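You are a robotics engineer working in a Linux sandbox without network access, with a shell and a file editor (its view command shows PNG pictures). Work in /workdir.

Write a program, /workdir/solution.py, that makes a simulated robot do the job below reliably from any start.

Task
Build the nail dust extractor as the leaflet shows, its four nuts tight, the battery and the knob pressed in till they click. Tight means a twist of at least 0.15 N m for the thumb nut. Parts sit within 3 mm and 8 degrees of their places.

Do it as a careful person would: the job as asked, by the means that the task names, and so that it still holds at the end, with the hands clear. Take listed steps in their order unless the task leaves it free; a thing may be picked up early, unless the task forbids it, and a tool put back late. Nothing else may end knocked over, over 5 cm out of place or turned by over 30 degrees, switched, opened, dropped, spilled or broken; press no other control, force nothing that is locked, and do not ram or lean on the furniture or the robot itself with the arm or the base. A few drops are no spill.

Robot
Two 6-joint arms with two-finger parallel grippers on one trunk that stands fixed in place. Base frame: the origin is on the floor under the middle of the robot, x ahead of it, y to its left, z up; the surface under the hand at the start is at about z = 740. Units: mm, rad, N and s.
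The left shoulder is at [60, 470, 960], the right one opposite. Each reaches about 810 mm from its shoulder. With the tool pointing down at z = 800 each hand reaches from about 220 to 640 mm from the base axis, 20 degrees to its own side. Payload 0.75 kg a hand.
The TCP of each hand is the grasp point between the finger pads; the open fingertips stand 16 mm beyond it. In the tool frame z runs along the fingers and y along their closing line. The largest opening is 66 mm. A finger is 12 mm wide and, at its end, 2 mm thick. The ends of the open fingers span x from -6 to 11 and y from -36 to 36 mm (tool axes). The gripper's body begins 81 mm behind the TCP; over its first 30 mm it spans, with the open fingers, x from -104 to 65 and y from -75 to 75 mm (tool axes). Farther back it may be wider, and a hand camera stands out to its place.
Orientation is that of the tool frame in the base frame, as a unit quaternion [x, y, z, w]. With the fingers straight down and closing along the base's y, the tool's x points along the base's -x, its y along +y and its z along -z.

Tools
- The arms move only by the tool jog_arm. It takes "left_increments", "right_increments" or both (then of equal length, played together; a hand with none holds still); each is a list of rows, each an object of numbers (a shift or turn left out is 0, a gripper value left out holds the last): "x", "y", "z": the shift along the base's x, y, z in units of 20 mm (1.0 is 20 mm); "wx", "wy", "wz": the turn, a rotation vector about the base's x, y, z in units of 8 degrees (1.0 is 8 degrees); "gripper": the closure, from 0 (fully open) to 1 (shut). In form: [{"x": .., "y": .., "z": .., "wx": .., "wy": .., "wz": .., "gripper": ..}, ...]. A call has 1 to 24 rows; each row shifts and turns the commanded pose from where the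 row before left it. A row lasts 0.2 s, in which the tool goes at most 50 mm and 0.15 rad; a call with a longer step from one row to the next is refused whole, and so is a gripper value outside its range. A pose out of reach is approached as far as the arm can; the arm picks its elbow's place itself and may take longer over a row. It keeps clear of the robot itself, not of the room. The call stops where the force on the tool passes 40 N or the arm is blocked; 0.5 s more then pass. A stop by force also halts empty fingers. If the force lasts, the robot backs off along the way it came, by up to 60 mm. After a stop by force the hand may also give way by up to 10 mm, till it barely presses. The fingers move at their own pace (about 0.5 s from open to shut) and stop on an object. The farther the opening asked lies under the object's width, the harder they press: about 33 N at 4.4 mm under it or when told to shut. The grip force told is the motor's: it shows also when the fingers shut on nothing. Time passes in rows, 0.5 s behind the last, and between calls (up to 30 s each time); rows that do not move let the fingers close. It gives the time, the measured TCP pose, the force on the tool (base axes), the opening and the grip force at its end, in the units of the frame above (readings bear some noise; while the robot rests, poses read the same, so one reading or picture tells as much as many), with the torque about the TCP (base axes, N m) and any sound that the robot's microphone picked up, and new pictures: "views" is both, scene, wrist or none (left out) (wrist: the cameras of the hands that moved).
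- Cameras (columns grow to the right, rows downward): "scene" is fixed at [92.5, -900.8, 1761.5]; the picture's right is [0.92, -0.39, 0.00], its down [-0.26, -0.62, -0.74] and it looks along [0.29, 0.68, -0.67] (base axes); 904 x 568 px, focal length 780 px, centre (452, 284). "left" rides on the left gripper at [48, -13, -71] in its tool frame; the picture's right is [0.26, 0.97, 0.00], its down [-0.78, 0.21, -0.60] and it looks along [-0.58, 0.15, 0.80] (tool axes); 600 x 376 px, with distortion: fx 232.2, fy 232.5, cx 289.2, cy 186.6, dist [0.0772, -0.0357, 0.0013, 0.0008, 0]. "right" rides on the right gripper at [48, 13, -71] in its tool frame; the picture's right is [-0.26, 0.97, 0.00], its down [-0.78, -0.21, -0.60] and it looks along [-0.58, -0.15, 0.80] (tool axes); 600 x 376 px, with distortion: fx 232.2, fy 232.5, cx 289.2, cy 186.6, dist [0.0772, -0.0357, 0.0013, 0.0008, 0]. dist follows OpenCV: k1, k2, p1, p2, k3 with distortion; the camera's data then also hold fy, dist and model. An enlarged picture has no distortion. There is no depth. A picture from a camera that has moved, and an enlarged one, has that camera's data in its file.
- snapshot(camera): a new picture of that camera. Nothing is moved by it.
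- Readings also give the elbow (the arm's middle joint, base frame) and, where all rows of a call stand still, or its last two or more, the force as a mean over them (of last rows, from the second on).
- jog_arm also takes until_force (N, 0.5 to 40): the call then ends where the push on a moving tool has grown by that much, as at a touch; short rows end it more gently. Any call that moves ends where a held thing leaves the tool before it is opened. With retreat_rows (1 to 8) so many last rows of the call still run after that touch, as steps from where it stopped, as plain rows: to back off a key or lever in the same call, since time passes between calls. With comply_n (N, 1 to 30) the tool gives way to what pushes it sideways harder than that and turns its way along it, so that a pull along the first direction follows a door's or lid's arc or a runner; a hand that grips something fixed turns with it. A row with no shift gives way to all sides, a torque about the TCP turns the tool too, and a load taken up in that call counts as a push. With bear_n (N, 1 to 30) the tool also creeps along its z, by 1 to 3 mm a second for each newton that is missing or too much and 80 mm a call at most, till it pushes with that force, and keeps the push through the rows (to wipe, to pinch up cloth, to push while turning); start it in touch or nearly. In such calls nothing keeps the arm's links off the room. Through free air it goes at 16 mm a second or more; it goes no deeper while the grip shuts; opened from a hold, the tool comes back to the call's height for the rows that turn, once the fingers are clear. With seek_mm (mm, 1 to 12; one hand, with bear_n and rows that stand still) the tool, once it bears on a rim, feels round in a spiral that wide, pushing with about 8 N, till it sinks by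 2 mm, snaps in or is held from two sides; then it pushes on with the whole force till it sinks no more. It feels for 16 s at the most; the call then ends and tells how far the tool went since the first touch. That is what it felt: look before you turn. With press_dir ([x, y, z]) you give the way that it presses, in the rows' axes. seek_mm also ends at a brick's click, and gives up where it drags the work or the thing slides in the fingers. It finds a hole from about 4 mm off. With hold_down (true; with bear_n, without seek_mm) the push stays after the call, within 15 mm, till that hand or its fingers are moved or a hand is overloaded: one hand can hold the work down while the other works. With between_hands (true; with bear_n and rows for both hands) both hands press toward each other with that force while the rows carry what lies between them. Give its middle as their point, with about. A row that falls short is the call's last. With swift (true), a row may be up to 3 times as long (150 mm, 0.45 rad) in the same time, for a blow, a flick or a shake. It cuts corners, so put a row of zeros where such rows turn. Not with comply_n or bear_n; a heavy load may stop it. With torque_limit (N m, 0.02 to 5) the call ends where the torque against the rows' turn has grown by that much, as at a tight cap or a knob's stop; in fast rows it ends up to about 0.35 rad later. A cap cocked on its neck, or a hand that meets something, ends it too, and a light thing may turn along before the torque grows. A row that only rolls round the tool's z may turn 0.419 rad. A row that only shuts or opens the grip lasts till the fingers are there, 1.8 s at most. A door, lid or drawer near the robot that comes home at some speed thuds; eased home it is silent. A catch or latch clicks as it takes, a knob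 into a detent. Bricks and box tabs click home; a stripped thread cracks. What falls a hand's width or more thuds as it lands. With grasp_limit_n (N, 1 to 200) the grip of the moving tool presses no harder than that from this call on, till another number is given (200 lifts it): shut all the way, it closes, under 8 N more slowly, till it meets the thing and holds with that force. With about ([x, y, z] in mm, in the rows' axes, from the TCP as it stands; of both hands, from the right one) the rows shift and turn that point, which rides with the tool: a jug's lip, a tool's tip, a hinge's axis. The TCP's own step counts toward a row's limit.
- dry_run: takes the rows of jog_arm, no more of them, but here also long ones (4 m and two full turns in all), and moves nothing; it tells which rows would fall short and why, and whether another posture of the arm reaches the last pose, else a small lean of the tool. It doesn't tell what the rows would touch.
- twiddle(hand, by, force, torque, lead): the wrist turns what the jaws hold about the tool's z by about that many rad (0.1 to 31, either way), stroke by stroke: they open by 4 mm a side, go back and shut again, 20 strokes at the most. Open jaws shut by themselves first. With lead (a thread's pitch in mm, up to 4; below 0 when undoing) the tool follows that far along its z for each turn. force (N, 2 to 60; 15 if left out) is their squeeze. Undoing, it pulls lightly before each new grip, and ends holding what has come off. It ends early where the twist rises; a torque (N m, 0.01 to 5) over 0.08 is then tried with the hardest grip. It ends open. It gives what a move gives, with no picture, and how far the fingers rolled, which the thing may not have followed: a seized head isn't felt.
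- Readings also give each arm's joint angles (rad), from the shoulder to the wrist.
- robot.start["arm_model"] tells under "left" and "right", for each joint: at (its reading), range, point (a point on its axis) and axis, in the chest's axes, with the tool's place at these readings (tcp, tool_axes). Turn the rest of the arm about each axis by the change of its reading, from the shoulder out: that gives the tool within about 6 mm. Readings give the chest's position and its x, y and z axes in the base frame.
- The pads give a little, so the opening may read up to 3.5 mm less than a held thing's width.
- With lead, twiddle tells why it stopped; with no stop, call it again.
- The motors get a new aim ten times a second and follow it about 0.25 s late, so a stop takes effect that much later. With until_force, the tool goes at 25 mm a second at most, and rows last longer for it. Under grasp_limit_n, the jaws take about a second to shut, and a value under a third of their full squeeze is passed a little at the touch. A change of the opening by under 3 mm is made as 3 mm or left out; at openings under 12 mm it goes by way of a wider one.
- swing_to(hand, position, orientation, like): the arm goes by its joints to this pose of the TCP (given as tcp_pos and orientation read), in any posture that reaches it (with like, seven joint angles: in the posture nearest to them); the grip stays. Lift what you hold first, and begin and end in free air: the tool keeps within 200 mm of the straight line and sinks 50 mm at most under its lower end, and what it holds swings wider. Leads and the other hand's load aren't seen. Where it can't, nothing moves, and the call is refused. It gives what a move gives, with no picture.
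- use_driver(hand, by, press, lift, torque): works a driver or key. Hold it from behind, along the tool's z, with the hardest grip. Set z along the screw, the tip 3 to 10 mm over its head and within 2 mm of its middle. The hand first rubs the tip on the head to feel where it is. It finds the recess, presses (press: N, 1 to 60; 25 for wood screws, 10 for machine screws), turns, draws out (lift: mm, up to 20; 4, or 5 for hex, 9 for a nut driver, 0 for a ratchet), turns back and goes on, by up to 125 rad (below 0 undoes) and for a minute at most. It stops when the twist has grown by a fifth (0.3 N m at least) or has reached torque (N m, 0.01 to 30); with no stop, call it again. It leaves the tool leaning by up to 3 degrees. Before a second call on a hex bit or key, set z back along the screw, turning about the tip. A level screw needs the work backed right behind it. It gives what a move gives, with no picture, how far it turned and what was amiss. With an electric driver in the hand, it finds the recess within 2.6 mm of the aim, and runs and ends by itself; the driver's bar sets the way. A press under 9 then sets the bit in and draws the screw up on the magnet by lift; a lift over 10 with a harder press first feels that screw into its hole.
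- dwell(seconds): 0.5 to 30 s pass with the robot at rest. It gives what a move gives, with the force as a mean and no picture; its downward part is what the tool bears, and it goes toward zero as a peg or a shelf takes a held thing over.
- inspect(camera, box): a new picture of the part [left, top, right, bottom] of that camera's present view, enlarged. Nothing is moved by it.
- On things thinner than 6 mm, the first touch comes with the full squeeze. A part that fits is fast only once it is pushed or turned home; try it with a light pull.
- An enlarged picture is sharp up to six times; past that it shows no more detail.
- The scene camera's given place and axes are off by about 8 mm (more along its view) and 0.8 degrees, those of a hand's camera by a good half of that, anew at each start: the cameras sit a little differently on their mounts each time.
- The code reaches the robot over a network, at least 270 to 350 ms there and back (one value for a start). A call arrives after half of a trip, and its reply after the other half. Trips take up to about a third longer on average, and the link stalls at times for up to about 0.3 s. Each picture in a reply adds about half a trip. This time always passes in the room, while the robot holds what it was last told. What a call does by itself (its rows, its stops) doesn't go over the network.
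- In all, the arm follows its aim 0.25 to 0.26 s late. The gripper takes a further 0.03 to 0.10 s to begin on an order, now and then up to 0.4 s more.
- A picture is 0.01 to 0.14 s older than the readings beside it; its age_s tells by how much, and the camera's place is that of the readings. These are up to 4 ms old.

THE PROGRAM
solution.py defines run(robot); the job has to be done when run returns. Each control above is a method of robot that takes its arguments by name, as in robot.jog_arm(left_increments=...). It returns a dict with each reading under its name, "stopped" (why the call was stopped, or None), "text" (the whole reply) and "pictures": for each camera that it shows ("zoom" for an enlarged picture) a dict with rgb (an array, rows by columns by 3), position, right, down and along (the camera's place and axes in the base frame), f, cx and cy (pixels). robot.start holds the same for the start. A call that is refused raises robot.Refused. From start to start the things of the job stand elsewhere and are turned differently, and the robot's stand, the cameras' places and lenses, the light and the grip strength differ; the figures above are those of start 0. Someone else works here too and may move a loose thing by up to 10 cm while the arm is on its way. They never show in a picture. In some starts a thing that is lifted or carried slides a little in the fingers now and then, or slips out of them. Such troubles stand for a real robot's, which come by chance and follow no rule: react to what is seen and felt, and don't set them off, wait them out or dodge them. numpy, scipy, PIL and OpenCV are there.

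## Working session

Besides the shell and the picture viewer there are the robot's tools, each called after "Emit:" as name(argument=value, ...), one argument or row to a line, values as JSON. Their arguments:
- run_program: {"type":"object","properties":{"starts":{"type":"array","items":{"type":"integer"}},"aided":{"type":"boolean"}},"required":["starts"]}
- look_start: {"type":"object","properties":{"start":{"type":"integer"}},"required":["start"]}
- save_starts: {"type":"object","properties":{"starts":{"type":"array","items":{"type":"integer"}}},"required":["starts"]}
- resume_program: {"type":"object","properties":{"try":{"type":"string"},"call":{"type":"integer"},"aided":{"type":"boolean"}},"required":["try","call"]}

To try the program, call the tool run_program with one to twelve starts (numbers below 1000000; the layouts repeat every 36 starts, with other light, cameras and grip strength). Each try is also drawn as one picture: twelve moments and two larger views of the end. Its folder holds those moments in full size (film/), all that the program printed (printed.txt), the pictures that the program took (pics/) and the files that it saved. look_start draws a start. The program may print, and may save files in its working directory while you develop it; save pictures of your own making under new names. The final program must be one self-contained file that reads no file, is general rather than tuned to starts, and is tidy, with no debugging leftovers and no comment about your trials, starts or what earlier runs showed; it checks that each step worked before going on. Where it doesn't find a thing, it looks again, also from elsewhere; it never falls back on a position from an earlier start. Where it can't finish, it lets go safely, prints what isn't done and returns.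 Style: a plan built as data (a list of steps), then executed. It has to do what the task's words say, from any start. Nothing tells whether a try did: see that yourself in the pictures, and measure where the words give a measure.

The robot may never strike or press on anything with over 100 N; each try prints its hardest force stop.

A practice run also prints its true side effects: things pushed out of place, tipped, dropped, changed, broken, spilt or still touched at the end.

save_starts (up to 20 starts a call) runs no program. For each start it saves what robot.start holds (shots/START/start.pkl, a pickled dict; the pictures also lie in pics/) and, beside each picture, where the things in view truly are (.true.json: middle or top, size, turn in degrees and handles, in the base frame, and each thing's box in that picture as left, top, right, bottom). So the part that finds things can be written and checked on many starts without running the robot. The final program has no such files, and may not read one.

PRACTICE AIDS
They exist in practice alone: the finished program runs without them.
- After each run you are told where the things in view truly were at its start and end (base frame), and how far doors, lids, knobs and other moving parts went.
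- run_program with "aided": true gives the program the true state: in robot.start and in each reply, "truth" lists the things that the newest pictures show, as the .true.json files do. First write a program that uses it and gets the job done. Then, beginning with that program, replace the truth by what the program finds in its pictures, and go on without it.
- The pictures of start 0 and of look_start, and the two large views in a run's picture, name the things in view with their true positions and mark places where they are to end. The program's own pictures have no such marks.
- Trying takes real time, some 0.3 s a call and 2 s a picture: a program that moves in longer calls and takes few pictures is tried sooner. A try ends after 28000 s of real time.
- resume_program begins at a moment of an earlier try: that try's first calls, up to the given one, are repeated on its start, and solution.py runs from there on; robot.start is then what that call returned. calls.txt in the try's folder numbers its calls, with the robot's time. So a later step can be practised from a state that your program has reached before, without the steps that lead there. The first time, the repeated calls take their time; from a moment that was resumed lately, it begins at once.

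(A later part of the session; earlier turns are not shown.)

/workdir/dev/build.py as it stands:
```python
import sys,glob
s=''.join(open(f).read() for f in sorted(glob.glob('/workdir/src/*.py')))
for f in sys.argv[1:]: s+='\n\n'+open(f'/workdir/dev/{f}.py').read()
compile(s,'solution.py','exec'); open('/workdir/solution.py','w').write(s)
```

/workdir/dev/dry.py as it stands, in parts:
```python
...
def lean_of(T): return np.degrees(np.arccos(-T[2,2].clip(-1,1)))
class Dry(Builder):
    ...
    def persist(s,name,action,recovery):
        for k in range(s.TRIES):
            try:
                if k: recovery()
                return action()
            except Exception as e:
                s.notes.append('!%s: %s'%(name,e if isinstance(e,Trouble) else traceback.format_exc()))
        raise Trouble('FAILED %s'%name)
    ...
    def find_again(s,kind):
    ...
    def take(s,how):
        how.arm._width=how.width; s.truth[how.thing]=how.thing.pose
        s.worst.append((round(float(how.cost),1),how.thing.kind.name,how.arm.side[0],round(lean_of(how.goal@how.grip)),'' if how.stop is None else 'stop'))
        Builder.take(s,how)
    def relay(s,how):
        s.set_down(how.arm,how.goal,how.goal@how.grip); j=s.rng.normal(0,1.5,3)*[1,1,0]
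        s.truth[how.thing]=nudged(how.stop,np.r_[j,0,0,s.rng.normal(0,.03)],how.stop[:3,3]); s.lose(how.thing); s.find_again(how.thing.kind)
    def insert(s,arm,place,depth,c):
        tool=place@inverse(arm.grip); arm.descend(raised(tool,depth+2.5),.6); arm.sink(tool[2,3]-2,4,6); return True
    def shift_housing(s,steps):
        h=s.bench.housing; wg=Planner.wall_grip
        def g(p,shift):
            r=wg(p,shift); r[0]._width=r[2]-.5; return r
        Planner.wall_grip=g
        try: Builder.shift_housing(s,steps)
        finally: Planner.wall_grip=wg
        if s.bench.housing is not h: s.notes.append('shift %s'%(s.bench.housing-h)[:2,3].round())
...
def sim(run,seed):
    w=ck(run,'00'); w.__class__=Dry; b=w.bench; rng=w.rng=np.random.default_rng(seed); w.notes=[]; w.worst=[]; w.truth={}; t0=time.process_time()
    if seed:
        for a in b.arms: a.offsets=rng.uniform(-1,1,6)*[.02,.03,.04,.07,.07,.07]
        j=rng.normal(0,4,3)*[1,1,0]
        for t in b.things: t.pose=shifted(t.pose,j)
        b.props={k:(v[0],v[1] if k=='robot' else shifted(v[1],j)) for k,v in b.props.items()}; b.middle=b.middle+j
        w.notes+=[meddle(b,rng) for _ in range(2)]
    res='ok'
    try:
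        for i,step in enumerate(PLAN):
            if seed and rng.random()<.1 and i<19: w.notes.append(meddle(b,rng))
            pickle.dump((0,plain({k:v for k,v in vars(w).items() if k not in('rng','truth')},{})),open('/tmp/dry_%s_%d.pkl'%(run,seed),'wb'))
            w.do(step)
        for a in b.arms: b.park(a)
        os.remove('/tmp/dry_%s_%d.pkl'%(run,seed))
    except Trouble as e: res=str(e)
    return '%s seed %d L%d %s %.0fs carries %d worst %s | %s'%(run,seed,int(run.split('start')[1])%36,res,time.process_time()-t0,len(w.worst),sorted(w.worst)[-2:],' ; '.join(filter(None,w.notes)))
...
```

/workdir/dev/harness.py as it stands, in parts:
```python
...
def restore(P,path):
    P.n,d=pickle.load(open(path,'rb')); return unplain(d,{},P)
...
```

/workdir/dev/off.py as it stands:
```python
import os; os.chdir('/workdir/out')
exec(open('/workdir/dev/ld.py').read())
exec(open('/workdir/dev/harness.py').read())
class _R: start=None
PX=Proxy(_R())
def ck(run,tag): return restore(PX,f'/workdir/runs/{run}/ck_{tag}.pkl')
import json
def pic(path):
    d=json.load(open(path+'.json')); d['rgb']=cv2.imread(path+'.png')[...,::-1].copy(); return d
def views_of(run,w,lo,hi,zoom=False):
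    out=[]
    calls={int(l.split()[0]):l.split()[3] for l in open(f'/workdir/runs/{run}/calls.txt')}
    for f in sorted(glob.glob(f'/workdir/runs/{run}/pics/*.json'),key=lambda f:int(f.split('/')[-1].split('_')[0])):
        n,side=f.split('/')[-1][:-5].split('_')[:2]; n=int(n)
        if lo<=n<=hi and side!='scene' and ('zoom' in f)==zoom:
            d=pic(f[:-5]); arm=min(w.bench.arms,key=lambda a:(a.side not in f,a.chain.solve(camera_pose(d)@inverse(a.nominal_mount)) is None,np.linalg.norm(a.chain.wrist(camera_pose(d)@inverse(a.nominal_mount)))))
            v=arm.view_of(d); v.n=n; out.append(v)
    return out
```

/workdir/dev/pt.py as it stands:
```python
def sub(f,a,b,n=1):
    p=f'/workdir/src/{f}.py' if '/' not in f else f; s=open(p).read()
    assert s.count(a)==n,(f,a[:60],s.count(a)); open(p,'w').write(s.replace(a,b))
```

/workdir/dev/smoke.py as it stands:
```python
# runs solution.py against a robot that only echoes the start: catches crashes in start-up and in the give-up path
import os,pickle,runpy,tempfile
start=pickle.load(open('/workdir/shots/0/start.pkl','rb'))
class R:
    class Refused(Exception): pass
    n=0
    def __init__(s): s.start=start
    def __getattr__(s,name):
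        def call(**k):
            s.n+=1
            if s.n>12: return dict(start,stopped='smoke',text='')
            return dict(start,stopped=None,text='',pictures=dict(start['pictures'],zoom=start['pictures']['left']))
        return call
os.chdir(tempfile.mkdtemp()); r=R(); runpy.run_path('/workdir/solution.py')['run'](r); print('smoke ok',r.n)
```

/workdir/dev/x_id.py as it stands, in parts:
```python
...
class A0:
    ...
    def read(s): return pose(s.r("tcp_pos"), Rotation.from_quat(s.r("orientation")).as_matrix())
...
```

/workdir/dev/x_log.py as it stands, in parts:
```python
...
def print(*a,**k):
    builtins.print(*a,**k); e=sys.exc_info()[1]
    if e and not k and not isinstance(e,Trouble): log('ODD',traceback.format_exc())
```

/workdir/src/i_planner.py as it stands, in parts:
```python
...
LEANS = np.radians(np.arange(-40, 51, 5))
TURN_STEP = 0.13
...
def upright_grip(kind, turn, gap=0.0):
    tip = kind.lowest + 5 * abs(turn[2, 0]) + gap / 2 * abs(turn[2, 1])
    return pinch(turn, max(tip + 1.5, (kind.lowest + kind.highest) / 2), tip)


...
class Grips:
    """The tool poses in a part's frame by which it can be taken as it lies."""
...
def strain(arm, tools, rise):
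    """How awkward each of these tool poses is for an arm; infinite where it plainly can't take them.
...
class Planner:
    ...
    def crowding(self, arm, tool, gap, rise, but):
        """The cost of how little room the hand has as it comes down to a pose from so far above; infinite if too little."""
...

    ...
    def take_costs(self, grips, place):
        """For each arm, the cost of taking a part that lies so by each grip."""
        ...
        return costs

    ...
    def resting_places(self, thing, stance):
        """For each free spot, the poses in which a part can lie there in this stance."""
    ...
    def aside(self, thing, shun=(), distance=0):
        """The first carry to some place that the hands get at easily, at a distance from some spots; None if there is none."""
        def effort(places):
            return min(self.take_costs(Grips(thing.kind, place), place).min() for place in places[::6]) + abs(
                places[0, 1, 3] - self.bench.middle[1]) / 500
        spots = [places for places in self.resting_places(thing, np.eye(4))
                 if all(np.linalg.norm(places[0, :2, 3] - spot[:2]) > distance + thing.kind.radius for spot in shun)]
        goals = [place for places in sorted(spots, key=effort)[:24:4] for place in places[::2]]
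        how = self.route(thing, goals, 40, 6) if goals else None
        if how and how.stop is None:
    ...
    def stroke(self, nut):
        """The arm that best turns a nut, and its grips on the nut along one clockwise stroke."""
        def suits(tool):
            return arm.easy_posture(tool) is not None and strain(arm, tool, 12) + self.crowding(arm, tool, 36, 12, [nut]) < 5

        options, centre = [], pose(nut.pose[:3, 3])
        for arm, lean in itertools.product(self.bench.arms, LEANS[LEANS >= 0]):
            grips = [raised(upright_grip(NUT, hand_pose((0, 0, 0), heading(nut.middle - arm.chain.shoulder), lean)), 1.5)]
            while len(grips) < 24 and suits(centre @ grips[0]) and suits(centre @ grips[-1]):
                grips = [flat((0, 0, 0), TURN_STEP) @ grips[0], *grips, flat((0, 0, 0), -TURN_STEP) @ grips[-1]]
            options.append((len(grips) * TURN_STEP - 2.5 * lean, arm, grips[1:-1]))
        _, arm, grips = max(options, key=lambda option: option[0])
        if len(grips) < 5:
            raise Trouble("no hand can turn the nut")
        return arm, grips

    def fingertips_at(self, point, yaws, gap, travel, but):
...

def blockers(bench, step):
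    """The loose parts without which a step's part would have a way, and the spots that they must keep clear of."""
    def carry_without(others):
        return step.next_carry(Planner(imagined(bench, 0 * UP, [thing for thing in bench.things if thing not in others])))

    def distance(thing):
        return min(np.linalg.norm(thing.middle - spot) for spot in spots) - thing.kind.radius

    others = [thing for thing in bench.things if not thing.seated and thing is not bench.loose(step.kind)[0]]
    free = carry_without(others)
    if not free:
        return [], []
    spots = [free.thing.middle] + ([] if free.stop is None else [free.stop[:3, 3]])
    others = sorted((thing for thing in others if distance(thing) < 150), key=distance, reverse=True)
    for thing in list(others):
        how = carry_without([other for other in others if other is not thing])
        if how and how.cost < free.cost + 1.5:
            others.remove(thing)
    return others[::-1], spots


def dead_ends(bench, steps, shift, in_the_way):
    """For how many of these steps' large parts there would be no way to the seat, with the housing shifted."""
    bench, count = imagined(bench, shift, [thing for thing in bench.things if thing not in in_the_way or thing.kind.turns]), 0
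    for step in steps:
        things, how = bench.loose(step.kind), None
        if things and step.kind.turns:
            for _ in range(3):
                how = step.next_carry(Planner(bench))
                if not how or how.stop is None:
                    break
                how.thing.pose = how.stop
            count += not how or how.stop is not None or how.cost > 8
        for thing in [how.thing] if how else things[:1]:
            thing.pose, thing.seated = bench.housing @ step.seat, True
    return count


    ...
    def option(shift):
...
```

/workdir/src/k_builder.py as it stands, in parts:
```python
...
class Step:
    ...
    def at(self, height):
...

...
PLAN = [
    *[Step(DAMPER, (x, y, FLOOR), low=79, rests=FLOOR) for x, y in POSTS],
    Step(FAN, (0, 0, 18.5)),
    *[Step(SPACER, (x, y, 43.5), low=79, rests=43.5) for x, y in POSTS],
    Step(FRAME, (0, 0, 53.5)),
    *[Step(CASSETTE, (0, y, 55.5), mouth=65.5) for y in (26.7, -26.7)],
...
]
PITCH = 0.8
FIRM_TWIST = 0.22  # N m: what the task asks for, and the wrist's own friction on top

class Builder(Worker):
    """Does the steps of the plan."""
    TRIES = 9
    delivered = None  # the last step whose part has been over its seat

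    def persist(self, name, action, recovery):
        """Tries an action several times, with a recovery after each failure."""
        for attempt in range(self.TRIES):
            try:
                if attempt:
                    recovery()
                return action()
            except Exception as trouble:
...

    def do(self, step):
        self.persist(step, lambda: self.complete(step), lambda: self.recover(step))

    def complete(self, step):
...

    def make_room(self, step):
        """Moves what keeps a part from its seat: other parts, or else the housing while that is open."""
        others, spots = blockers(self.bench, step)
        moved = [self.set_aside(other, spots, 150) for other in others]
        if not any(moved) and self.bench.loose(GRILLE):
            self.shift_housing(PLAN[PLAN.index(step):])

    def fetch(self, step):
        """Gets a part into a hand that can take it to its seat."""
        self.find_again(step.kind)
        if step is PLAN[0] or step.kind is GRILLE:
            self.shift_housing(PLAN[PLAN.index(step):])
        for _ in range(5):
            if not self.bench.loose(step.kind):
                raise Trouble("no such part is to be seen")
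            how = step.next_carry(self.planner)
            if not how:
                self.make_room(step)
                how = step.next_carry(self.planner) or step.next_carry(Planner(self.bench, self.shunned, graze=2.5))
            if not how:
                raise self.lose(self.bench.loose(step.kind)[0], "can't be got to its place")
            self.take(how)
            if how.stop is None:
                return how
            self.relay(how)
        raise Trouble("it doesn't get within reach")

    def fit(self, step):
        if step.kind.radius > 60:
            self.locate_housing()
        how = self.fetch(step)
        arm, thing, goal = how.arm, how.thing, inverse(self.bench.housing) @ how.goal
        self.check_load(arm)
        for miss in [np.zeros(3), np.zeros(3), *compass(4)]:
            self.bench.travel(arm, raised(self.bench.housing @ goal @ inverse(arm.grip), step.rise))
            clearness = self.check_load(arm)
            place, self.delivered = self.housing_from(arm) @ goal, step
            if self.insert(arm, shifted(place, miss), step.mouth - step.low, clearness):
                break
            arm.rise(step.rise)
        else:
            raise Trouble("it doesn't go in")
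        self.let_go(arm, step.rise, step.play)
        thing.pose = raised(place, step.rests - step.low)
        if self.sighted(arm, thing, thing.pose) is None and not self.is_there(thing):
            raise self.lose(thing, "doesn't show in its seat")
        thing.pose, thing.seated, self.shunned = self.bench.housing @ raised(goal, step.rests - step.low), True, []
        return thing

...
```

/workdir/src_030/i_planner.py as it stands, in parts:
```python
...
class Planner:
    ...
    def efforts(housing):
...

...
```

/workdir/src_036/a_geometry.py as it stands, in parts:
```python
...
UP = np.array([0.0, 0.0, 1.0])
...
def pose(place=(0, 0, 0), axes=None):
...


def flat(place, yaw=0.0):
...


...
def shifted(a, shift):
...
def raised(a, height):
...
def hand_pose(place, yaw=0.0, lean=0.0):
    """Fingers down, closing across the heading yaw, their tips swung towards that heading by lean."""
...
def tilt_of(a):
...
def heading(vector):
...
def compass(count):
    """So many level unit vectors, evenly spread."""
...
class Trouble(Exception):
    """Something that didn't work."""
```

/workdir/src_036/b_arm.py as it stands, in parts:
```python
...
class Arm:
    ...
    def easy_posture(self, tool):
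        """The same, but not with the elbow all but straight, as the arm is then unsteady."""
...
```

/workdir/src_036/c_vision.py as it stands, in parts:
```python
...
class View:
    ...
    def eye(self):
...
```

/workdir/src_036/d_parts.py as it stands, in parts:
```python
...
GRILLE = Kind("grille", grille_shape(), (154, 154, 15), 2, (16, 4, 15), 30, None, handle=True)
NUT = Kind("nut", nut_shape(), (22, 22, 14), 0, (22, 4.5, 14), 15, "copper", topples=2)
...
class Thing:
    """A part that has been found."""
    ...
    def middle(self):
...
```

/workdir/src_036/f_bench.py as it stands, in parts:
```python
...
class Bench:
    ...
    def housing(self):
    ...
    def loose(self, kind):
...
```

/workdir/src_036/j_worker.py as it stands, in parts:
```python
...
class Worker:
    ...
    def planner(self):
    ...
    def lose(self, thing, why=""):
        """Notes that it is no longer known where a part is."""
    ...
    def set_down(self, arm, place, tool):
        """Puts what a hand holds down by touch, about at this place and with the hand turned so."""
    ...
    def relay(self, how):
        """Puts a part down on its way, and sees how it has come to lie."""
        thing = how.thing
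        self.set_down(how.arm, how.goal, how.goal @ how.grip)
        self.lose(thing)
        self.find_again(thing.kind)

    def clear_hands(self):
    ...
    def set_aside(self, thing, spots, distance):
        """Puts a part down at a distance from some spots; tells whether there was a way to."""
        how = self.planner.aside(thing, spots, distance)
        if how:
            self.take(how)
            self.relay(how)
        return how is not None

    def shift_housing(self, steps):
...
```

```bash
cd /workdir && sed -i 's/rng=w.rng=np.random.default_rng(seed)/rng=w.rng=np.random.default_rng([seed,int(run.split("start")[1])] if seed>1 else seed)/' dev/dry.py && ls /tmp/dry_*.pkl; grep FAILED out/dry_b.txt; cat > dev/t6.py <<'E'
exec(open('/workdir/dev/dry.py').read().split("if __name__")[0])
def load(tag):
    w=object.__new__(Dry); w.__dict__.update(restore(PX,'/tmp/dry_%s.pkl'%tag)); w.rng=np.random.default_rng(0); w.truth={}; w.notes=[]; w.worst=[]; return w
def show(tag,how): print('  ',tag,how and (how.thing.kind.name,how.arm.side,round(how.cost,1),'lean %.0f->%.0f'%(lean_of(how.thing.pose@how.grip),lean_of(how.goal@how.grip)),how.stop is None or (how.stop[:3,3].round(),round(tilt_of(how.stop),2))))
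E
cat > dev/t7.py <<'E'
exec(open('/workdir/dev/t6.py').read())
w=load('037_start118_1'); b=w.bench; step=PLAN[15]; print(step,b.housing[:3,3],[a.offsets*1000 for a in b.arms])
for step in PLAN[13:17]:
  nut=Thing(NUT,b.housing@step.at(step.low)); P=w.planner; centre=pose(nut.pose[:3,3]); print(step,nut.middle)
  for arm in b.arms:
    for lean in LEANS[LEANS>=0]:
        g=raised(upright_grip(NUT, hand_pose((0, 0, 0), heading(nut.middle - arm.chain.shoulder), lean)), 1.5)
        row=[]
        for k in range(-4,5):
            t=centre@flat((0,0,0),k*TURN_STEP)@g; row.append('%s%.1f/%.1f'%('' if arm.easy_posture(t) is not None else 'x',strain(arm,t,12),P.crowding(arm,t,36,12,[nut])))
        if step is PLAN[15] and not row[4].endswith('inf/inf'): print('  ',arm.side,round(np.degrees(lean)),row)
  try: r=P.stroke(nut); print(r[0].side,len(r[1]),lean_of(r[1][0]))
  except Trouble as e: print(e)
w=load('033_start18_1'); b=w.bench; print(b.housing[:3,3],b.middle,[(t.kind.name,t.middle.round()) for t in b.things if not t.seated]); print({k:v[1][:3,3] for k,v in b.props.items()})
E
python dev/t7.py
```

```text
/tmp/dry_033_start18_1.pkl
/tmp/dry_037_start118_1.pkl
037_start118 seed 1 L10 FAILED the nut at -52, -52 26s carries 19 worst [(3.3, 'nut', 'r', 40, ''), (4.3, 'frame', 'l', 40, '')] | cassette>[ 615. -346.] ; cassette>[ 711. -363.] ; spacer>[361. 377.] ; nut>[ 348. -461.] ; !the nut at -52, -52: no hand can turn the nut ; !the nut at -52, -52: no hand can turn the nut ; !the nut at -52, -52: no hand can turn the nut
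033_start18 seed 1 L18 FAILED the damper at -52, -52 54s carries 7 worst [(0.6, 'nut', 'l', 5, 'stop'), (0.7, 'damper', 'l', 10, '')] | cassette>[ 571. -402.] ; spacer>[392. 346.] ; shift [-70.   0.] ; damper>[592.  65.] ; !the damper at -52, -52: the damper can't be got to its place ; !the damper at -52, -52: the damper can't be got to its place ; !the damper at -52, -52: the damper can't be got to its place
the nut at -52, 52 [523.7 -28.6 738. ] [array([  0.5,  27. , -28.5,  62.8, -26.3, -10.7]), array([ 13.1,  -5.4,   4. , -66.1,  35.5,   5.3])]
the nut at 52, 52 [469.8 -79.6 828.4]
right 23 0.0
the nut at 52, -52 [472.7  25.3 828.4]
left 19 19.999999999999993
the nut at -52, 52 [574.8 -82.5 828.4]
   left 50 ['xinf/inf', 'xinf/inf', 'xinf/inf', 'x6.8/0.0', 'x6.5/0.0', 'x6.8/0.0', 'xinf/inf', 'xinf/inf', 'xinf/inf']
   right 15 ['xinf/inf', 'xinf/inf', 'xinf/0.0', 'xinf/0.0', 'xinf/0.0', 'xinf/0.0', 'xinf/0.0', 'xinf/inf', 'xinf/inf']
   right 20 ['x1.3/0.0', '1.0/0.0', '0.9/0.0', '0.8/0.0', '0.8/0.0', '0.8/0.0', '0.9/0.0', '1.0/0.0', 'x1.3/0.0']
   right 25 ['1.0/0.0', '0.9/0.0', '0.9/0.0', '0.9/0.0', '0.9/0.0', '0.9/0.0', '0.9/0.0', '0.9/0.0', '1.0/0.0']
   right 30 ['1.2/0.0', '1.2/0.0', '1.1/0.0', '1.1/0.0', '1.1/0.0', '1.1/0.0', '1.1/0.0', '1.2/0.0', '1.2/0.0']
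   right 35 ['1.5/0.0', '1.5/0.0', '1.5/0.0', '1.6/0.0', '1.7/0.0', '1.6/0.0', '1.5/0.0', '1.5/0.0', '1.5/0.0']
   right 40 ['1.9/0.0', '2.0/0.0', '2.5/0.0', '3.3/0.0', '3.6/0.0', '3.3/0.0', '2.5/0.0', '2.0/0.0', '1.9/0.0']
   right 45 ['2.8/0.0', '3.4/0.0', '4.8/0.0', 'x6.6/inf', 'x7.5/inf', 'x6.6/inf', '4.8/0.0', '3.4/0.0', '2.8/0.0']
right 17 40.00000000000001
the nut at -52, -52 [577.7  22.4 828.4]
no hand can turn the nut
[413.5  71.7 739.1] [508.6  45.8 740. ] [('wrist rest', array([ 368., -352.,  761.])), ('cassette', array([ 603., -298.,  757.])), ('cassette', array([ 571., -402.,  755.])), ('fan', array([560., 404., 760.])), ('battery', array([ 501., -292.,  767.])), ('grille', array([ 565., -180.,  762.])), ('frame', array([559., 260., 759.])), ('nut', array([401., -95., 754.])), ('knob', array([ 431., -258.,  755.])), ('damper', array([592.,  65., 745.])), ('spacer', array([479., 497., 745.])), ('spacer', array([441., 515., 745.])), ('spacer', array([392., 346., 753.])), ('nut', array([ 411., -203.,  755.])), ('nut', array([ 408., -155.,  755.])), ('nut', array([462., 394., 755.])), ('spacer', array([410., 397., 753.]))]
{'robot': array([0., 0., 0.]), 'housing': array([413.5,  71.7, 739.1]), 'walls': array([508.6,  45.8, 740. ]), 'leaflet': array([729.5,  49. , 740. ]), 'left mat': array([505.9, 332.6, 740. ]), 'right mat': array([ 508.6, -237.5,  740. ])}
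```

```bash
cd /workdir && sed -i 's/if step is PLAN\[15\]/if step is PLAN[16]/' dev/t7.py && python dev/t7.py | sed -n 6,22p | cut -c1-200; grep -h STROKE runs/03[457]*/log.txt | awk '{print $2,$3,"lean",$5,"D",$7}' | sort -k6 -n | tail -12; grep -h STROKE runs/03[457]*/log.txt | awk '{print $3}' | sort -n | uniq -c | tr '\n' ' '
```

```text
the nut at -52, 52 [574.8 -82.5 828.4]
right 17 40.00000000000001
the nut at -52, -52 [577.7  22.4 828.4]
   left 25 ['xinf/inf', 'xinf/inf', 'xinf/inf', 'xinf/inf', 'xinf/0.0', 'xinf/inf', 'xinf/inf', 'xinf/inf', 'xinf/inf']
   left 30 ['xinf/0.0', 'x2.4/0.0', '1.7/0.0', '1.5/0.0', '1.4/0.0', '1.5/0.0', '1.7/0.0', 'x2.4/0.0', 'xinf/0.0']
   left 35 ['1.9/0.0', '1.7/0.0', '1.6/0.0', '1.5/0.0', '1.5/0.0', '1.5/0.0', '1.6/0.0', '1.7/0.0', '1.9/0.0']
   left 40 ['2.0/0.0', '1.9/0.0', '1.9/0.0', '2.1/0.0', '2.2/0.0', '2.1/0.0', '1.9/0.0', '1.9/0.0', '2.0/0.0']
   left 45 ['2.8/0.0', '2.8/0.0', '3.5/0.0', '4.5/0.0', '5.0/0.0', '4.5/0.0', '3.5/0.0', '2.8/0.0', '2.8/0.0']
   right 35 ['xinf/inf', 'xinf/inf', 'xinf/inf', 'x4.0/0.0', 'x3.7/0.0', 'x4.0/0.0', 'xinf/inf', 'xinf/inf', 'xinf/inf']
   right 40 ['xinf/inf', 'x3.2/0.0', '2.2/0.0', '2.1/0.0', '2.1/0.0', '2.1/0.0', '2.2/0.0', 'x3.2/0.0', 'xinf/inf']
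   right 45 ['x3.6/0.0', '3.0/0.0', '2.9/0.0', '3.3/0.0', '3.5/0.0', '3.3/0.0', '2.9/0.0', '3.0/0.0', 'x3.6/0.0']
   right 50 ['5.0/0.0', '4.9/0.0', '5.8/0.0', '7.2/inf', 'x7.9/inf', '7.2/inf', '5.8/0.0', '4.9/0.0', '5.0/0.0']
no hand can turn the nut
[413.5  71.7 739.1] [508.6  45.8 740. ] [('wrist rest', array([ 368., -352.,  761.])), ('cassette', array([ 603., -298.,  757.])), ('cassette', array([ 571., -402.,  755.])), ('fan', array([560., 404.
{'robot': array([0., 0., 0.]), 'housing': array([413.5,  71.7, 739.1]), 'walls': array([508.6,  45.8, 740. ]), 'leaflet': array([729.5,  49. , 740. ]), 'left mat': array([505.9, 332.6, 740. ]), 'right
left 17 lean 20 D 617
right 17 lean 30 D 629
right 15 lean 30 D 642
left 15 lean 35 D 646
left 15 lean 35 D 650
left 13 lean 30 D 653
left 13 lean 30 D 654
left 15 lean 40 D 656
left 15 lean 40 D 657
left 15 lean 40 D 657
left 13 lean 35 D 663
left 13 lean 35 D 663
      4 13       6 15       3 17       9 19      13 21     103 23 
```

```bash
cd /workdir && cat > /tmp/p2.py <<'E'
exec(open('/workdir/dev/pt.py').read())
sub('i_planner','''            options.append((len(grips) * TURN_STEP - 2.5 * lean, arm, grips[1:-1]))
        _, arm, grips = max(options, key=lambda option: option[0])
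        if len(grips) < 5:
            raise Trouble("no hand can turn the nut")
        return arm, grips
''','''            if len(grips) > 6:
                options.append((len(grips) * TURN_STEP - 2.5 * lean, arm, grips[1:-1]))
        if not options:
            raise Trouble("no hand can turn the nut")
        return max(options, key=lambda option: option[0])[1:]
''')
E
python /tmp/p2.py; cat > dev/q5.py <<'E'
import sys,re,glob
import numpy as np
for run in sys.argv[1:]:
  for f in sorted(glob.glob(f'/workdir/runs/{run}_start*/log.txt')):
    L=[l.rstrip() for l in open(f) if '  fit' not in l and 'TEXT' not in l]; H=[l for l in L if l.startswith('housing')][0].split(']')[0] if any(l.startswith('housing') for l in L) else ''
    for i,l in enumerate(L):
        if "isn't where it was" in l and 'TROUBLE' in l:
            a=[x for x in L[:i] if x.startswith(' TAKE')][-1]; k=a.split('[')[0]; b=[x for x in L[i:] if x.startswith(k)][:1]
            p=lambda s: np.array(s.split('[')[1].split(']')[0].split(),float)
            print(f.split('/')[-2],H,k,p(a).round(),b and (p(b[0]).round(),round(np.linalg.norm(p(b[0])-p(a)))))
E
python dev/q5.py 031 033 034 035 037
```

```text
031_start10 housing [526.8 -27.2 738.   TAKE fan  [504. 498. 744.] (array([428., 544., 738.]), 89)
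031_start13 housing [435.4 225.4 739.7  TAKE damper  [288. 678. 741.] (array([308., 293., 740.]), 385)
031_start13 housing [435.4 225.4 739.7  TAKE battery  [ 421. -139.  783.] (array([ 417., -167.,  765.]), 34)
031_start26 housing [498.   38.1 739.   TAKE damper  [450. 214. 747.] (array([481., 171., 746.]), 53)
031_start4 housing [431.8  71.7 738.6  TAKE spacer  [399. 230. 747.] (array([279., 166., 739.]), 137)
031_start6 housing [453.2  13.  739.4  TAKE damper  [283. 259. 740.] (array([276., 189., 740.]), 70)
033_start12 housing [484.6  61.7 739.4  TAKE damper  [368. -52. 739.] (array([363.,  -2., 739.]), 51)
033_start19 housing [487.1  75.8 739.5  TAKE damper  [366. 358. 740.] (array([340., 325., 740.]), 42)
033_start20 housing [429.6  14.5 739.3  TAKE frame  [504. 210. 746.] (array([468., 231., 746.]), 42)
033_start22 housing [439.5 121.9 738.4  TAKE damper  [400. 317. 746.] (array([442., 269., 746.]), 64)
033_start22 housing [439.5 121.9 738.4  TAKE cassette  [ 680. -187.  738.] (array([ 684., -178.,  738.]), 10)
033_start23 housing [469.8  61.6 739.7  TAKE frame  [552. 242. 748.] (array([519., 275., 749.]), 46)
033_start3 housing [434.3  79.9 738.9  TAKE damper  [326. 178. 741.] (array([326., 145., 741.]), 33)
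034_start24 housing [425.8 129.4 739.5  TAKE fan  [503. 456. 749.] (array([529., 441., 749.]), 30)
034_start31 housing [437.5 117.6 739.2  TAKE damper  [486. 585. 741.] (array([390., 457., 748.]), 161)
034_start34 housing [431.2   3.5 740.   TAKE spacer  [432. 143. 749.] (array([469., 212., 748.]), 79)
035_start36 housing [483.9 185.6 740.7  TAKE damper  [367. 287. 741.] (array([345., 164., 739.]), 125)
035_start49 housing [435.6 225.8 740.2  TAKE frame  [487. 402. 748.] (array([463., 421., 748.]), 30)
035_start53 housing [411.1  34.7 739.9  TAKE fan  [509. 359. 748.] (array([470., 351., 748.]), 40)
035_start55 housing [487.3  74.  739.2  TAKE spacer  [326. 410. 740.] (array([310., 460., 740.]), 53)
035_start61 housing [467.6  29.3 738.9  TAKE spacer  [ 392. -272.  747.] (array([ 456., -286.,  748.]), 65)
035_start68 housing [433.7  77.6 739.4  TAKE spacer  [329. 322. 744.] (array([328., 323., 746.]), 2)
037_start115 housing [433.1  24.1 739.4  TAKE spacer  [314. 212. 749.] (array([376., 268., 749.]), 84)
037_start116 housing [435.8 117.4 739.3  TAKE cassette  [ 574. -349.  745.] (array([ 445., -349.,  746.]), 130)
037_start118 housing [526.7 -28.  738.   TAKE damper  [288. 317. 739.] (array([255., 323., 737.]), 34)
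037_start119 housing [478.4  76.3 739.1  TAKE damper  [545. 554. 737.] (array([311., 125., 740.]), 489)
```

```bash
cd /workdir && cat > /tmp/p3.py <<'E'
exec(open('/workdir/dev/pt.py').read())
sub('i_planner','''def blockers(bench, step):
    """The loose parts without which a step's part would have a way, and the spots that they must keep clear of."""''','''def blockers(bench, step, limit):
    """The loose parts without which a step's part would have a way under this cost, and the spots that they must keep clear of."""''')
sub('i_planner','''    if not free:
        return [], []
''','''    if not free or free.cost > limit:
        return [], []
''')
sub('k_builder','''    def make_room(self, step):
        """Moves what keeps a part from its seat: other parts, or else the housing while that is open."""
        others, spots = blockers(self.bench, step)
        moved = [self.set_aside(other, spots, 150) for other in others]
        if not any(moved) and self.bench.loose(GRILLE):
            self.shift_housing(PLAN[PLAN.index(step):])
''','''    def make_room(self, step, how):
        """Moves the parts that make a way much harder than it need be; where there is no way, maybe the open housing."""
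        others, spots = blockers(self.bench, step, how.cost - 3 if how else np.inf)
        moved = [self.set_aside(other, spots, 150) for other in others]
        if not how and not any(moved) and self.bench.loose(GRILLE):
            self.shift_housing(PLAN[PLAN.index(step):])
''')
sub('k_builder','''            if not how:
                self.make_room(step)
''','''            if not how or how.cost > 6.5:
                self.make_room(step, how)
''')
sub('k_builder','''    TRIES = 9
    delivered = None  # the last step whose part has been over its seat
''','''    TRIES = 12
    delivered = None  # the last step whose part has been over its seat
    misses = 0  # how often the present step's part hasn't gone in
''')
sub('k_builder','''    def do(self, step):
''','''    def do(self, step):
        self.misses = 0
''')
sub('k_builder','''        for miss in [np.zeros(3), np.zeros(3), *compass(4)]:
''','''        for _ in range(6):
''')
sub('k_builder','''            if self.insert(arm, shifted(place, miss), step.mouth - step.low, clearness):
                break
''','''            if self.insert(arm, shifted(place, AIMS[self.misses % len(AIMS)]), step.mouth - step.low, clearness):
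                break
            self.misses += 1
''')
sub('k_builder','''PITCH = 0.8
''','''AIMS = [0 * UP, 0 * UP, *compass(4)[[2, 3, 0, 1]], 0 * UP, *1.8 * compass(8)[[5, 3, 7, 1]]]  # off the seat, try by try
PITCH = 0.8
''')
E
python /tmp/p3.py; grep -n -A3 'def compass' src/a_geometry.py; export OMP_NUM_THREADS=1; rm -f out/dry_c.txt; (python dev/dry.py 0 c 037_start129 035_start36 037_start136 & python dev/dry.py 1 c 037_start129 037_start118 035_start49 033_start22; wait); cat out/dry_c.txt
```

```text
133:def compass(count):
134-    """So many level unit vectors, evenly spread."""
135-    angles = np.arange(count) * 2 * np.pi / count
136-    return np.c_[np.cos(angles), np.sin(angles), 0 * angles]
037_start129 seed 1 L21 ok 57s carries 28 worst [(5.2, 'grille', 'r', 20, 'stop'), (12.4, 'grille', 'r', 25, 'stop')] | cassette>[ 448. -355.] ; spacer>[383. 198.] ; nut>[357. -87.]
037_start129 seed 0 L21 ok 88s carries 29 worst [(2.8, 'wrist rest', 'r', 0, 'stop'), (7.9, 'grille', 'r', 45, '')] | shift [-85.   0.]
037_start118 seed 1 L10 ok 33s carries 24 worst [(3.3, 'nut', 'r', 40, ''), (4.3, 'frame', 'l', 40, '')] | cassette>[ 615. -346.] ; cassette>[ 711. -363.] ; spacer>[361. 377.] ; nut>[ 348. -461.]
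035_start36 seed 0 L0 ok 26s carries 24 worst [(5.8, 'cassette', 'r', 24, 'stop'), (5.9, 'grille', 'r', 25, 'stop')] | 
035_start49 seed 1 L13 ok 45s carries 25 worst [(4.8, 'battery', 'l', 45, 'stop'), (9.7, 'battery', 'r', 50, 'stop')] | cassette>[ 617. -182.] ; cassette>[ 672. -214.] ; knob>[ 617. -337.]
037_start136 seed 0 L28 ok 30s carries 25 worst [(3.4, 'cassette', 'r', 12, 'stop'), (4.7, 'grille', 'r', 15, 'stop')] | 
033_start22 seed 1 L22 ok 61s carries 23 worst [(4.6, 'cassette', 'r', 0, 'stop'), (8.0, 'cassette', 'r', 33, 'stop')] | cassette>[ 446. -304.] ; spacer>[297. 412.]
```

```bash
cd /workdir && python - <<'E'
s=open('dev/dry.py').read()
s=s.replace("        Builder.take(s,how)","        if os.environ.get('V'): print(s.worst[-1],how.thing.middle.round(),how.stop is None or how.stop[:3,3].round(),flush=True)\n        Builder.take(s,how)")
open('dev/dry.py','w').write(s)
E
export OMP_NUM_THREADS=1 V=1; (python dev/dry.py 0 c 037_start129 > /tmp/a.txt & python dev/dry.py 1 c 037_start129 > /tmp/b.txt; wait); tail -n +15 /tmp/a.txt; echo;  tail -n +12 /tmp/b.txt
```

```text
(0.2, 'cassette', 'l', 0, '') [364. -16. 750.] True
(1.8, 'cassette', 'r', 0, 'stop') [ 480. -365.  750.] [368. -15. 740.]
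(0.3, 'cassette', 'l', 0, '') [367. -16. 750.] True
(1.1, 'nut', 'l', 20, 'stop') [416. -76. 755.] [593. 310. 748.]
(1.2, 'nut', 'l', 20, 'stop') [466. -43. 755.] [618. 235. 740.]
(2.8, 'wrist rest', 'r', 0, 'stop') [ 386. -234.  762.] [443. -40. 748.]
(2.0, 'battery', 'r', 0, 'stop') [ 521. -188.  769.] [368. -40. 740.]
(7.9, 'grille', 'r', 45, '') [592. -80. 764.] True
(0.1, 'nut', 'l', 0, '') [593. 312. 755.] True
(0.0, 'nut', 'l', 0, '') [393. 434. 755.] True
(0.0, 'nut', 'l', 0, '') [318. -16. 747.] True
(0.4, 'nut', 'l', 10, '') [619. 235. 747.] True
(0.9, 'knob', 'r', 15, '') [ 545. -274.  756.] True
(0.8, 'battery', 'l', 5, '') [368. -40. 761.] True
(1.1, 'wrist rest', 'l', 15, '') [442. -40. 763.] True

(0.2, 'cassette', 'l', 0, '') [363. -17. 750.] True
(1.7, 'cassette', 'r', 0, 'stop') [ 448. -355.  750.] [365. -16. 740.]
(0.3, 'cassette', 'l', 0, '') [365. -18. 750.] True
(0.8, 'nut', 'l', 15, 'stop') [357. -87. 747.] [540. 309. 748.]
(3.3, 'wrist rest', 'r', 0, 'stop') [ 383. -235.  762.] [415. -91. 748.]
(2.6, 'battery', 'r', 35, 'stop') [ 518. -189.  769.] [365. 159. 740.]
(12.4, 'grille', 'r', 25, 'stop') [589. -81. 764.] [565. -66. 756.]
(1.6, 'wrist rest', 'l', 25, 'stop') [416. -90. 763.] [615. 434. 748.]
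(5.2, 'grille', 'r', 20, 'stop') [566. -66. 764.] [ 415. -141.  748.]
(3.0, 'grille', 'l', 35, '') [ 415. -142.  756.] True
(0.0, 'nut', 'l', 0, '') [315. -17. 747.] True
(0.4, 'nut', 'l', 10, '') [540. 309. 755.] True
(0.1, 'nut', 'l', 0, '') [373.  62. 748.] True
(1.1, 'nut', 'l', 20, '') [463. -44. 755.] True
(1.8, 'knob', 'r', 25, '') [ 542. -275.  756.] True
(2.4, 'battery', 'l', 20, '') [366. 158. 761.] True
(1.5, 'wrist rest', 'l', 20, '') [615. 434. 763.] True
```

```bash
cd /workdir && cat > /tmp/p4.py <<'E'
exec(open('/workdir/dev/pt.py').read())
sub('i_planner','''        def effort(places):
            return min(self.take_costs(Grips(thing.kind, place), place).min() for place in places[::6]) + abs(
                places[0, 1, 3] - self.bench.middle[1]) / 500
        spots = [places for places in self.resting_places(thing, np.eye(4))
                 if all(np.linalg.norm(places[0, :2, 3] - spot[:2]) > distance + thing.kind.radius for spot in shun)]
        goals = [place for places in sorted(spots, key=effort)[:24:4] for place in places[::2]]
''','''        def efforts(places):
            costs = [self.take_costs(Grips(thing.kind, place), place).min(1) for place in places[::6]]
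            return np.min(costs, 0) + abs(places[0, 1, 3] - self.bench.middle[1]) / 500
        spots = [places for places in self.resting_places(thing, np.eye(4))
                 if all(np.linalg.norm(places[0, :2, 3] - spot[:2]) > distance + thing.kind.radius for spot in shun)]
        easiest = np.argsort(np.reshape([efforts(places) for places in spots], (-1, 2)), axis=0)[:16:4]
        goals = [place for i in np.unique(easiest) for place in spots[i][::2]]
''')
sub('j_worker','''        """Puts a part down on its way, and sees how it has come to lie."""
        thing = how.thing
        self.set_down(how.arm, how.goal, how.goal @ how.grip)
        self.lose(thing)
        self.find_again(thing.kind)
''','''        """Puts a part down on its way, and gives it as it has come to lie."""
        thing = how.thing
        self.set_down(how.arm, how.goal, how.goal @ how.grip)
        self.lose(thing)
        self.find_again(thing.kind)
        return min(self.bench.loose(thing.kind), key=lambda found: np.linalg.norm(found.middle - thing.middle), default=None)
''')
sub('j_worker','''        how = self.planner.aside(thing, spots, distance)
        if how:
            self.take(how)
            self.relay(how)
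        return how is not None
''','''        for _ in range(3):
            how = thing and self.planner.aside(thing, spots, distance)
            if not how:
                break
            self.take(how)
            thing = self.relay(how)
            if all(np.linalg.norm(how.stop[:2, 3] - spot[:2]) > distance + how.thing.kind.radius for spot in spots):
                return True
        return False
''')
s=open('/workdir/dev/dry.py').read()
s=s.replace("s.lose(how.thing); s.find_again(how.thing.kind)\n","s.lose(how.thing); s.find_again(how.thing.kind); return how.thing\n")
open('/workdir/dev/dry.py','w').write(s)
E
python /tmp/p4.py; export OMP_NUM_THREADS=1 V=1; (python dev/dry.py 0 c 037_start129 > /tmp/a.txt & python dev/dry.py 1 c 037_start129 > /tmp/b.txt; wait); cat /tmp/a.txt; echo;  tail -n +12 /tmp/b.txt; tail -2 out/dry_c.txt
```

```text
(0.1, 'nut', 'l', 0, 'stop') [376.  63. 748.] [393. 435. 748.]
(0.0, 'damper', 'l', 0, 'stop') [333. 220. 745.] [443. 360. 748.]
(0.0, 'spacer', 'l', 0, 'stop') [372. 161. 746.] [468. 460. 748.]
(0.0, 'damper', 'l', 0, '') [442. 360. 753.] True
(0.0, 'damper', 'l', 0, '') [396. 360. 754.] True
(0.0, 'damper', 'l', 0, '') [436. 441. 754.] True
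(0.2, 'damper', 'l', 5, '') [325. 476. 746.] True
(0.0, 'fan', 'l', 0, '') [547. 577. 761.] True
(0.0, 'spacer', 'l', 0, '') [467. 458. 753.] True
(0.1, 'spacer', 'l', 0, '') [337. 328. 746.] True
(0.1, 'spacer', 'l', 5, '') [335. 581. 747.] True
(0.6, 'spacer', 'l', 5, '') [353. 391. 745.] True
(0.1, 'frame', 'l', 0, '') [554. 403. 761.] True
(1.9, 'cassette', 'r', 0, 'stop') [ 598. -316.  756.] [368. -15. 740.]
(0.2, 'cassette', 'l', 0, '') [364. -16. 750.] True
(1.8, 'cassette', 'r', 0, 'stop') [ 480. -365.  750.] [368. -15. 740.]
(0.3, 'cassette', 'l', 0, '') [367. -16. 750.] True
(1.1, 'nut', 'l', 20, 'stop') [416. -76. 755.] [593. 310. 748.]
(1.3, 'nut', 'l', 20, 'stop') [466. -43. 755.] [518. 310. 748.]
(2.8, 'wrist rest', 'r', 0, 'stop') [ 386. -234.  762.] [443. -40. 748.]
(1.1, 'wrist rest', 'l', 10, 'stop') [442. -40. 763.] [593. 360. 748.]
(1.8, 'battery', 'r', 0, 'stop') [ 521. -188.  769.] [368.  10. 740.]
(0.3, 'battery', 'l', 0, 'stop') [367.   9. 761.] [468. 310. 748.]
(5.3, 'grille', 'r', 20, 'stop') [592. -80. 764.] [418. -90. 748.]
(2.8, 'grille', 'l', 25, '') [416. -88. 756.] True
(0.0, 'nut', 'l', 0, '') [318. -16. 747.] True
(0.0, 'nut', 'l', 0, '') [393. 434. 755.] True
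(0.1, 'nut', 'l', 0, '') [519. 310. 755.] True
(0.3, 'nut', 'l', 0, '') [593. 312. 755.] True
(0.9, 'knob', 'r', 15, '') [ 545. -274.  756.] True
(0.5, 'battery', 'l', 0, '') [367.   9. 761.] True
(0.1, 'wrist rest', 'l', 0, '') [593. 360. 763.] True

(0.2, 'cassette', 'l', 0, '') [363. -17. 750.] True
(1.7, 'cassette', 'r', 0, 'stop') [ 448. -355.  750.] [365. -16. 740.]
(0.3, 'cassette', 'l', 0, '') [365. -18. 750.] True
(0.8, 'nut', 'l', 15, 'stop') [357. -87. 747.] [540. 309. 748.]
(3.3, 'wrist rest', 'r', 0, 'stop') [ 383. -235.  762.] [415. -91. 748.]
(1.6, 'wrist rest', 'l', 25, 'stop') [416. -90. 763.] [615. 359. 748.]
(2.1, 'battery', 'r', 30, 'stop') [ 518. -189.  769.] [365. 134. 740.]
(5.3, 'grille', 'r', 20, 'stop') [589. -81. 764.] [ 415. -141.  748.]
(2.9, 'grille', 'l', 35, '') [ 415. -141.  756.] True
(0.0, 'nut', 'l', 0, '') [315. -17. 747.] True
(0.4, 'nut', 'l', 10, '') [540. 309. 755.] True
(0.7, 'nut', 'l', 5, '') [373.  62. 748.] True
(1.1, 'nut', 'l', 20, '') [463. -44. 755.] True
(1.8, 'knob', 'r', 25, '') [ 542. -275.  756.] True
(2.6, 'battery', 'l', 20, '') [366. 134. 761.] True
(1.5, 'wrist rest', 'l', 20, '') [616. 358. 763.] True
037_start129 seed 1 L21 ok 55s carries 27 worst [(3.3, 'wrist rest', 'r', 0, 'stop'), (5.3, 'grille', 'r', 20, 'stop')] | cassette>[ 448. -355.] ; spacer>[383. 198.] ; nut>[357. -87.]
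037_start129 seed 0 L21 ok 104s carries 32 worst [(2.8, 'wrist rest', 'r', 0, 'stop'), (5.3, 'grille', 'r', 20, 'stop')] | shift [-85.   0.] ; !the grille at 0, 0: there is no free way for the left hand
```

```bash
cd /workdir; export OMP_NUM_THREADS=1; rm -f out/dry_d.txt /tmp/dry_*.pkl; python - <<'E'
s=open('/workdir/dev/dry.py').read()
s=s.replace("e if isinstance(e,Trouble) else traceback.format_exc()))","str(e)+' @'+'>'.join(f.name for f in traceback.extract_tb(e.__traceback__)[2:]) if isinstance(e,Trouble) else traceback.format_exc()))")
open('/workdir/dev/dry.py','w').write(s)
E
W="$(cat out/worlds.txt) 031_start26"; (python dev/dry.py 2 d $W & python dev/dry.py 3 d $W; wait) > /tmp/dry.log 2>&1; echo finished
```

```text
Still running in the background as job /tmp/bash_jobs.1000/baaace5f7e4d (pid 12980).
```

```bash
cd /workdir && sleep 200; wc -l out/dry_d.txt; cat > dev/dsum.py <<'E'
import sys,re
L=open('/workdir/out/dry_%s.txt'%sys.argv[1]).read().split('\n')[:-1]
print(len(L),'sims; failed',sum(' ok ' not in l for l in L))
for l in L:
    w=[float(x) for x in re.findall(r'\(([\d.]+), ',l)]
    if ' ok ' not in l or '!' in l or max(w)>7.5:
        a,b=l.split('|',1); n=[]
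        for x in b.split(' ; '):
            if x not in n: n.append(x)
        print(a,'|',';'.join(n)[:520])
E
python dev/dsum.py d
```

```text
72 out/dry_d.txt
72 sims; failed 0
035_start49 seed 2 L13 ok 46s carries 25 worst [(4.9, 'battery', 'l', 45, 'stop'), (9.7, 'battery', 'r', 50, 'stop')]  |  knob>[ 604. -308.];nut>[300. 201.]
035_start49 seed 3 L13 ok 46s carries 25 worst [(4.9, 'battery', 'r', 45, 'stop'), (10.0, 'battery', 'r', 50, 'stop')]  |  damper>[283. 210.];cassette>[ 624. -201.];wrist rest>[ 335. -105.];nut>[437.  39.]
```

```bash
cd /workdir && export OMP_NUM_THREADS=1; python dev/dry.py 0 e 037_start129; cut -c1-400 out/dry_e.txt; python dev/build.py harness x_log x_full && python dev/smoke.py | tail -3 | cut -c1-200; cp -r src src_038
```

```text
037_start129 seed 0 L21 ok 85s carries 32 worst [(2.8, 'wrist rest', 'r', 0, 'stop'), (5.3, 'grille', 'r', 20, 'stop')] | shift [-85.   0.] ; !the grille at 0, 0: there is no free way for the left hand @complete>fit>fetch>make_room>set_aside>relay>set_down>travel>go
<run_path>.Trouble: the calibration failed 12 times

smoke ok 24
```

```bash
cd /workdir; export OMP_NUM_THREADS=1; W="$(cat out/worlds.txt) 031_start26"; nohup nice -n 19 sh -c "python dev/dry.py 4 f $W; python dev/dry.py 5 f $W" > /dev/null 2>&1 &
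```

```text
(no output)
```

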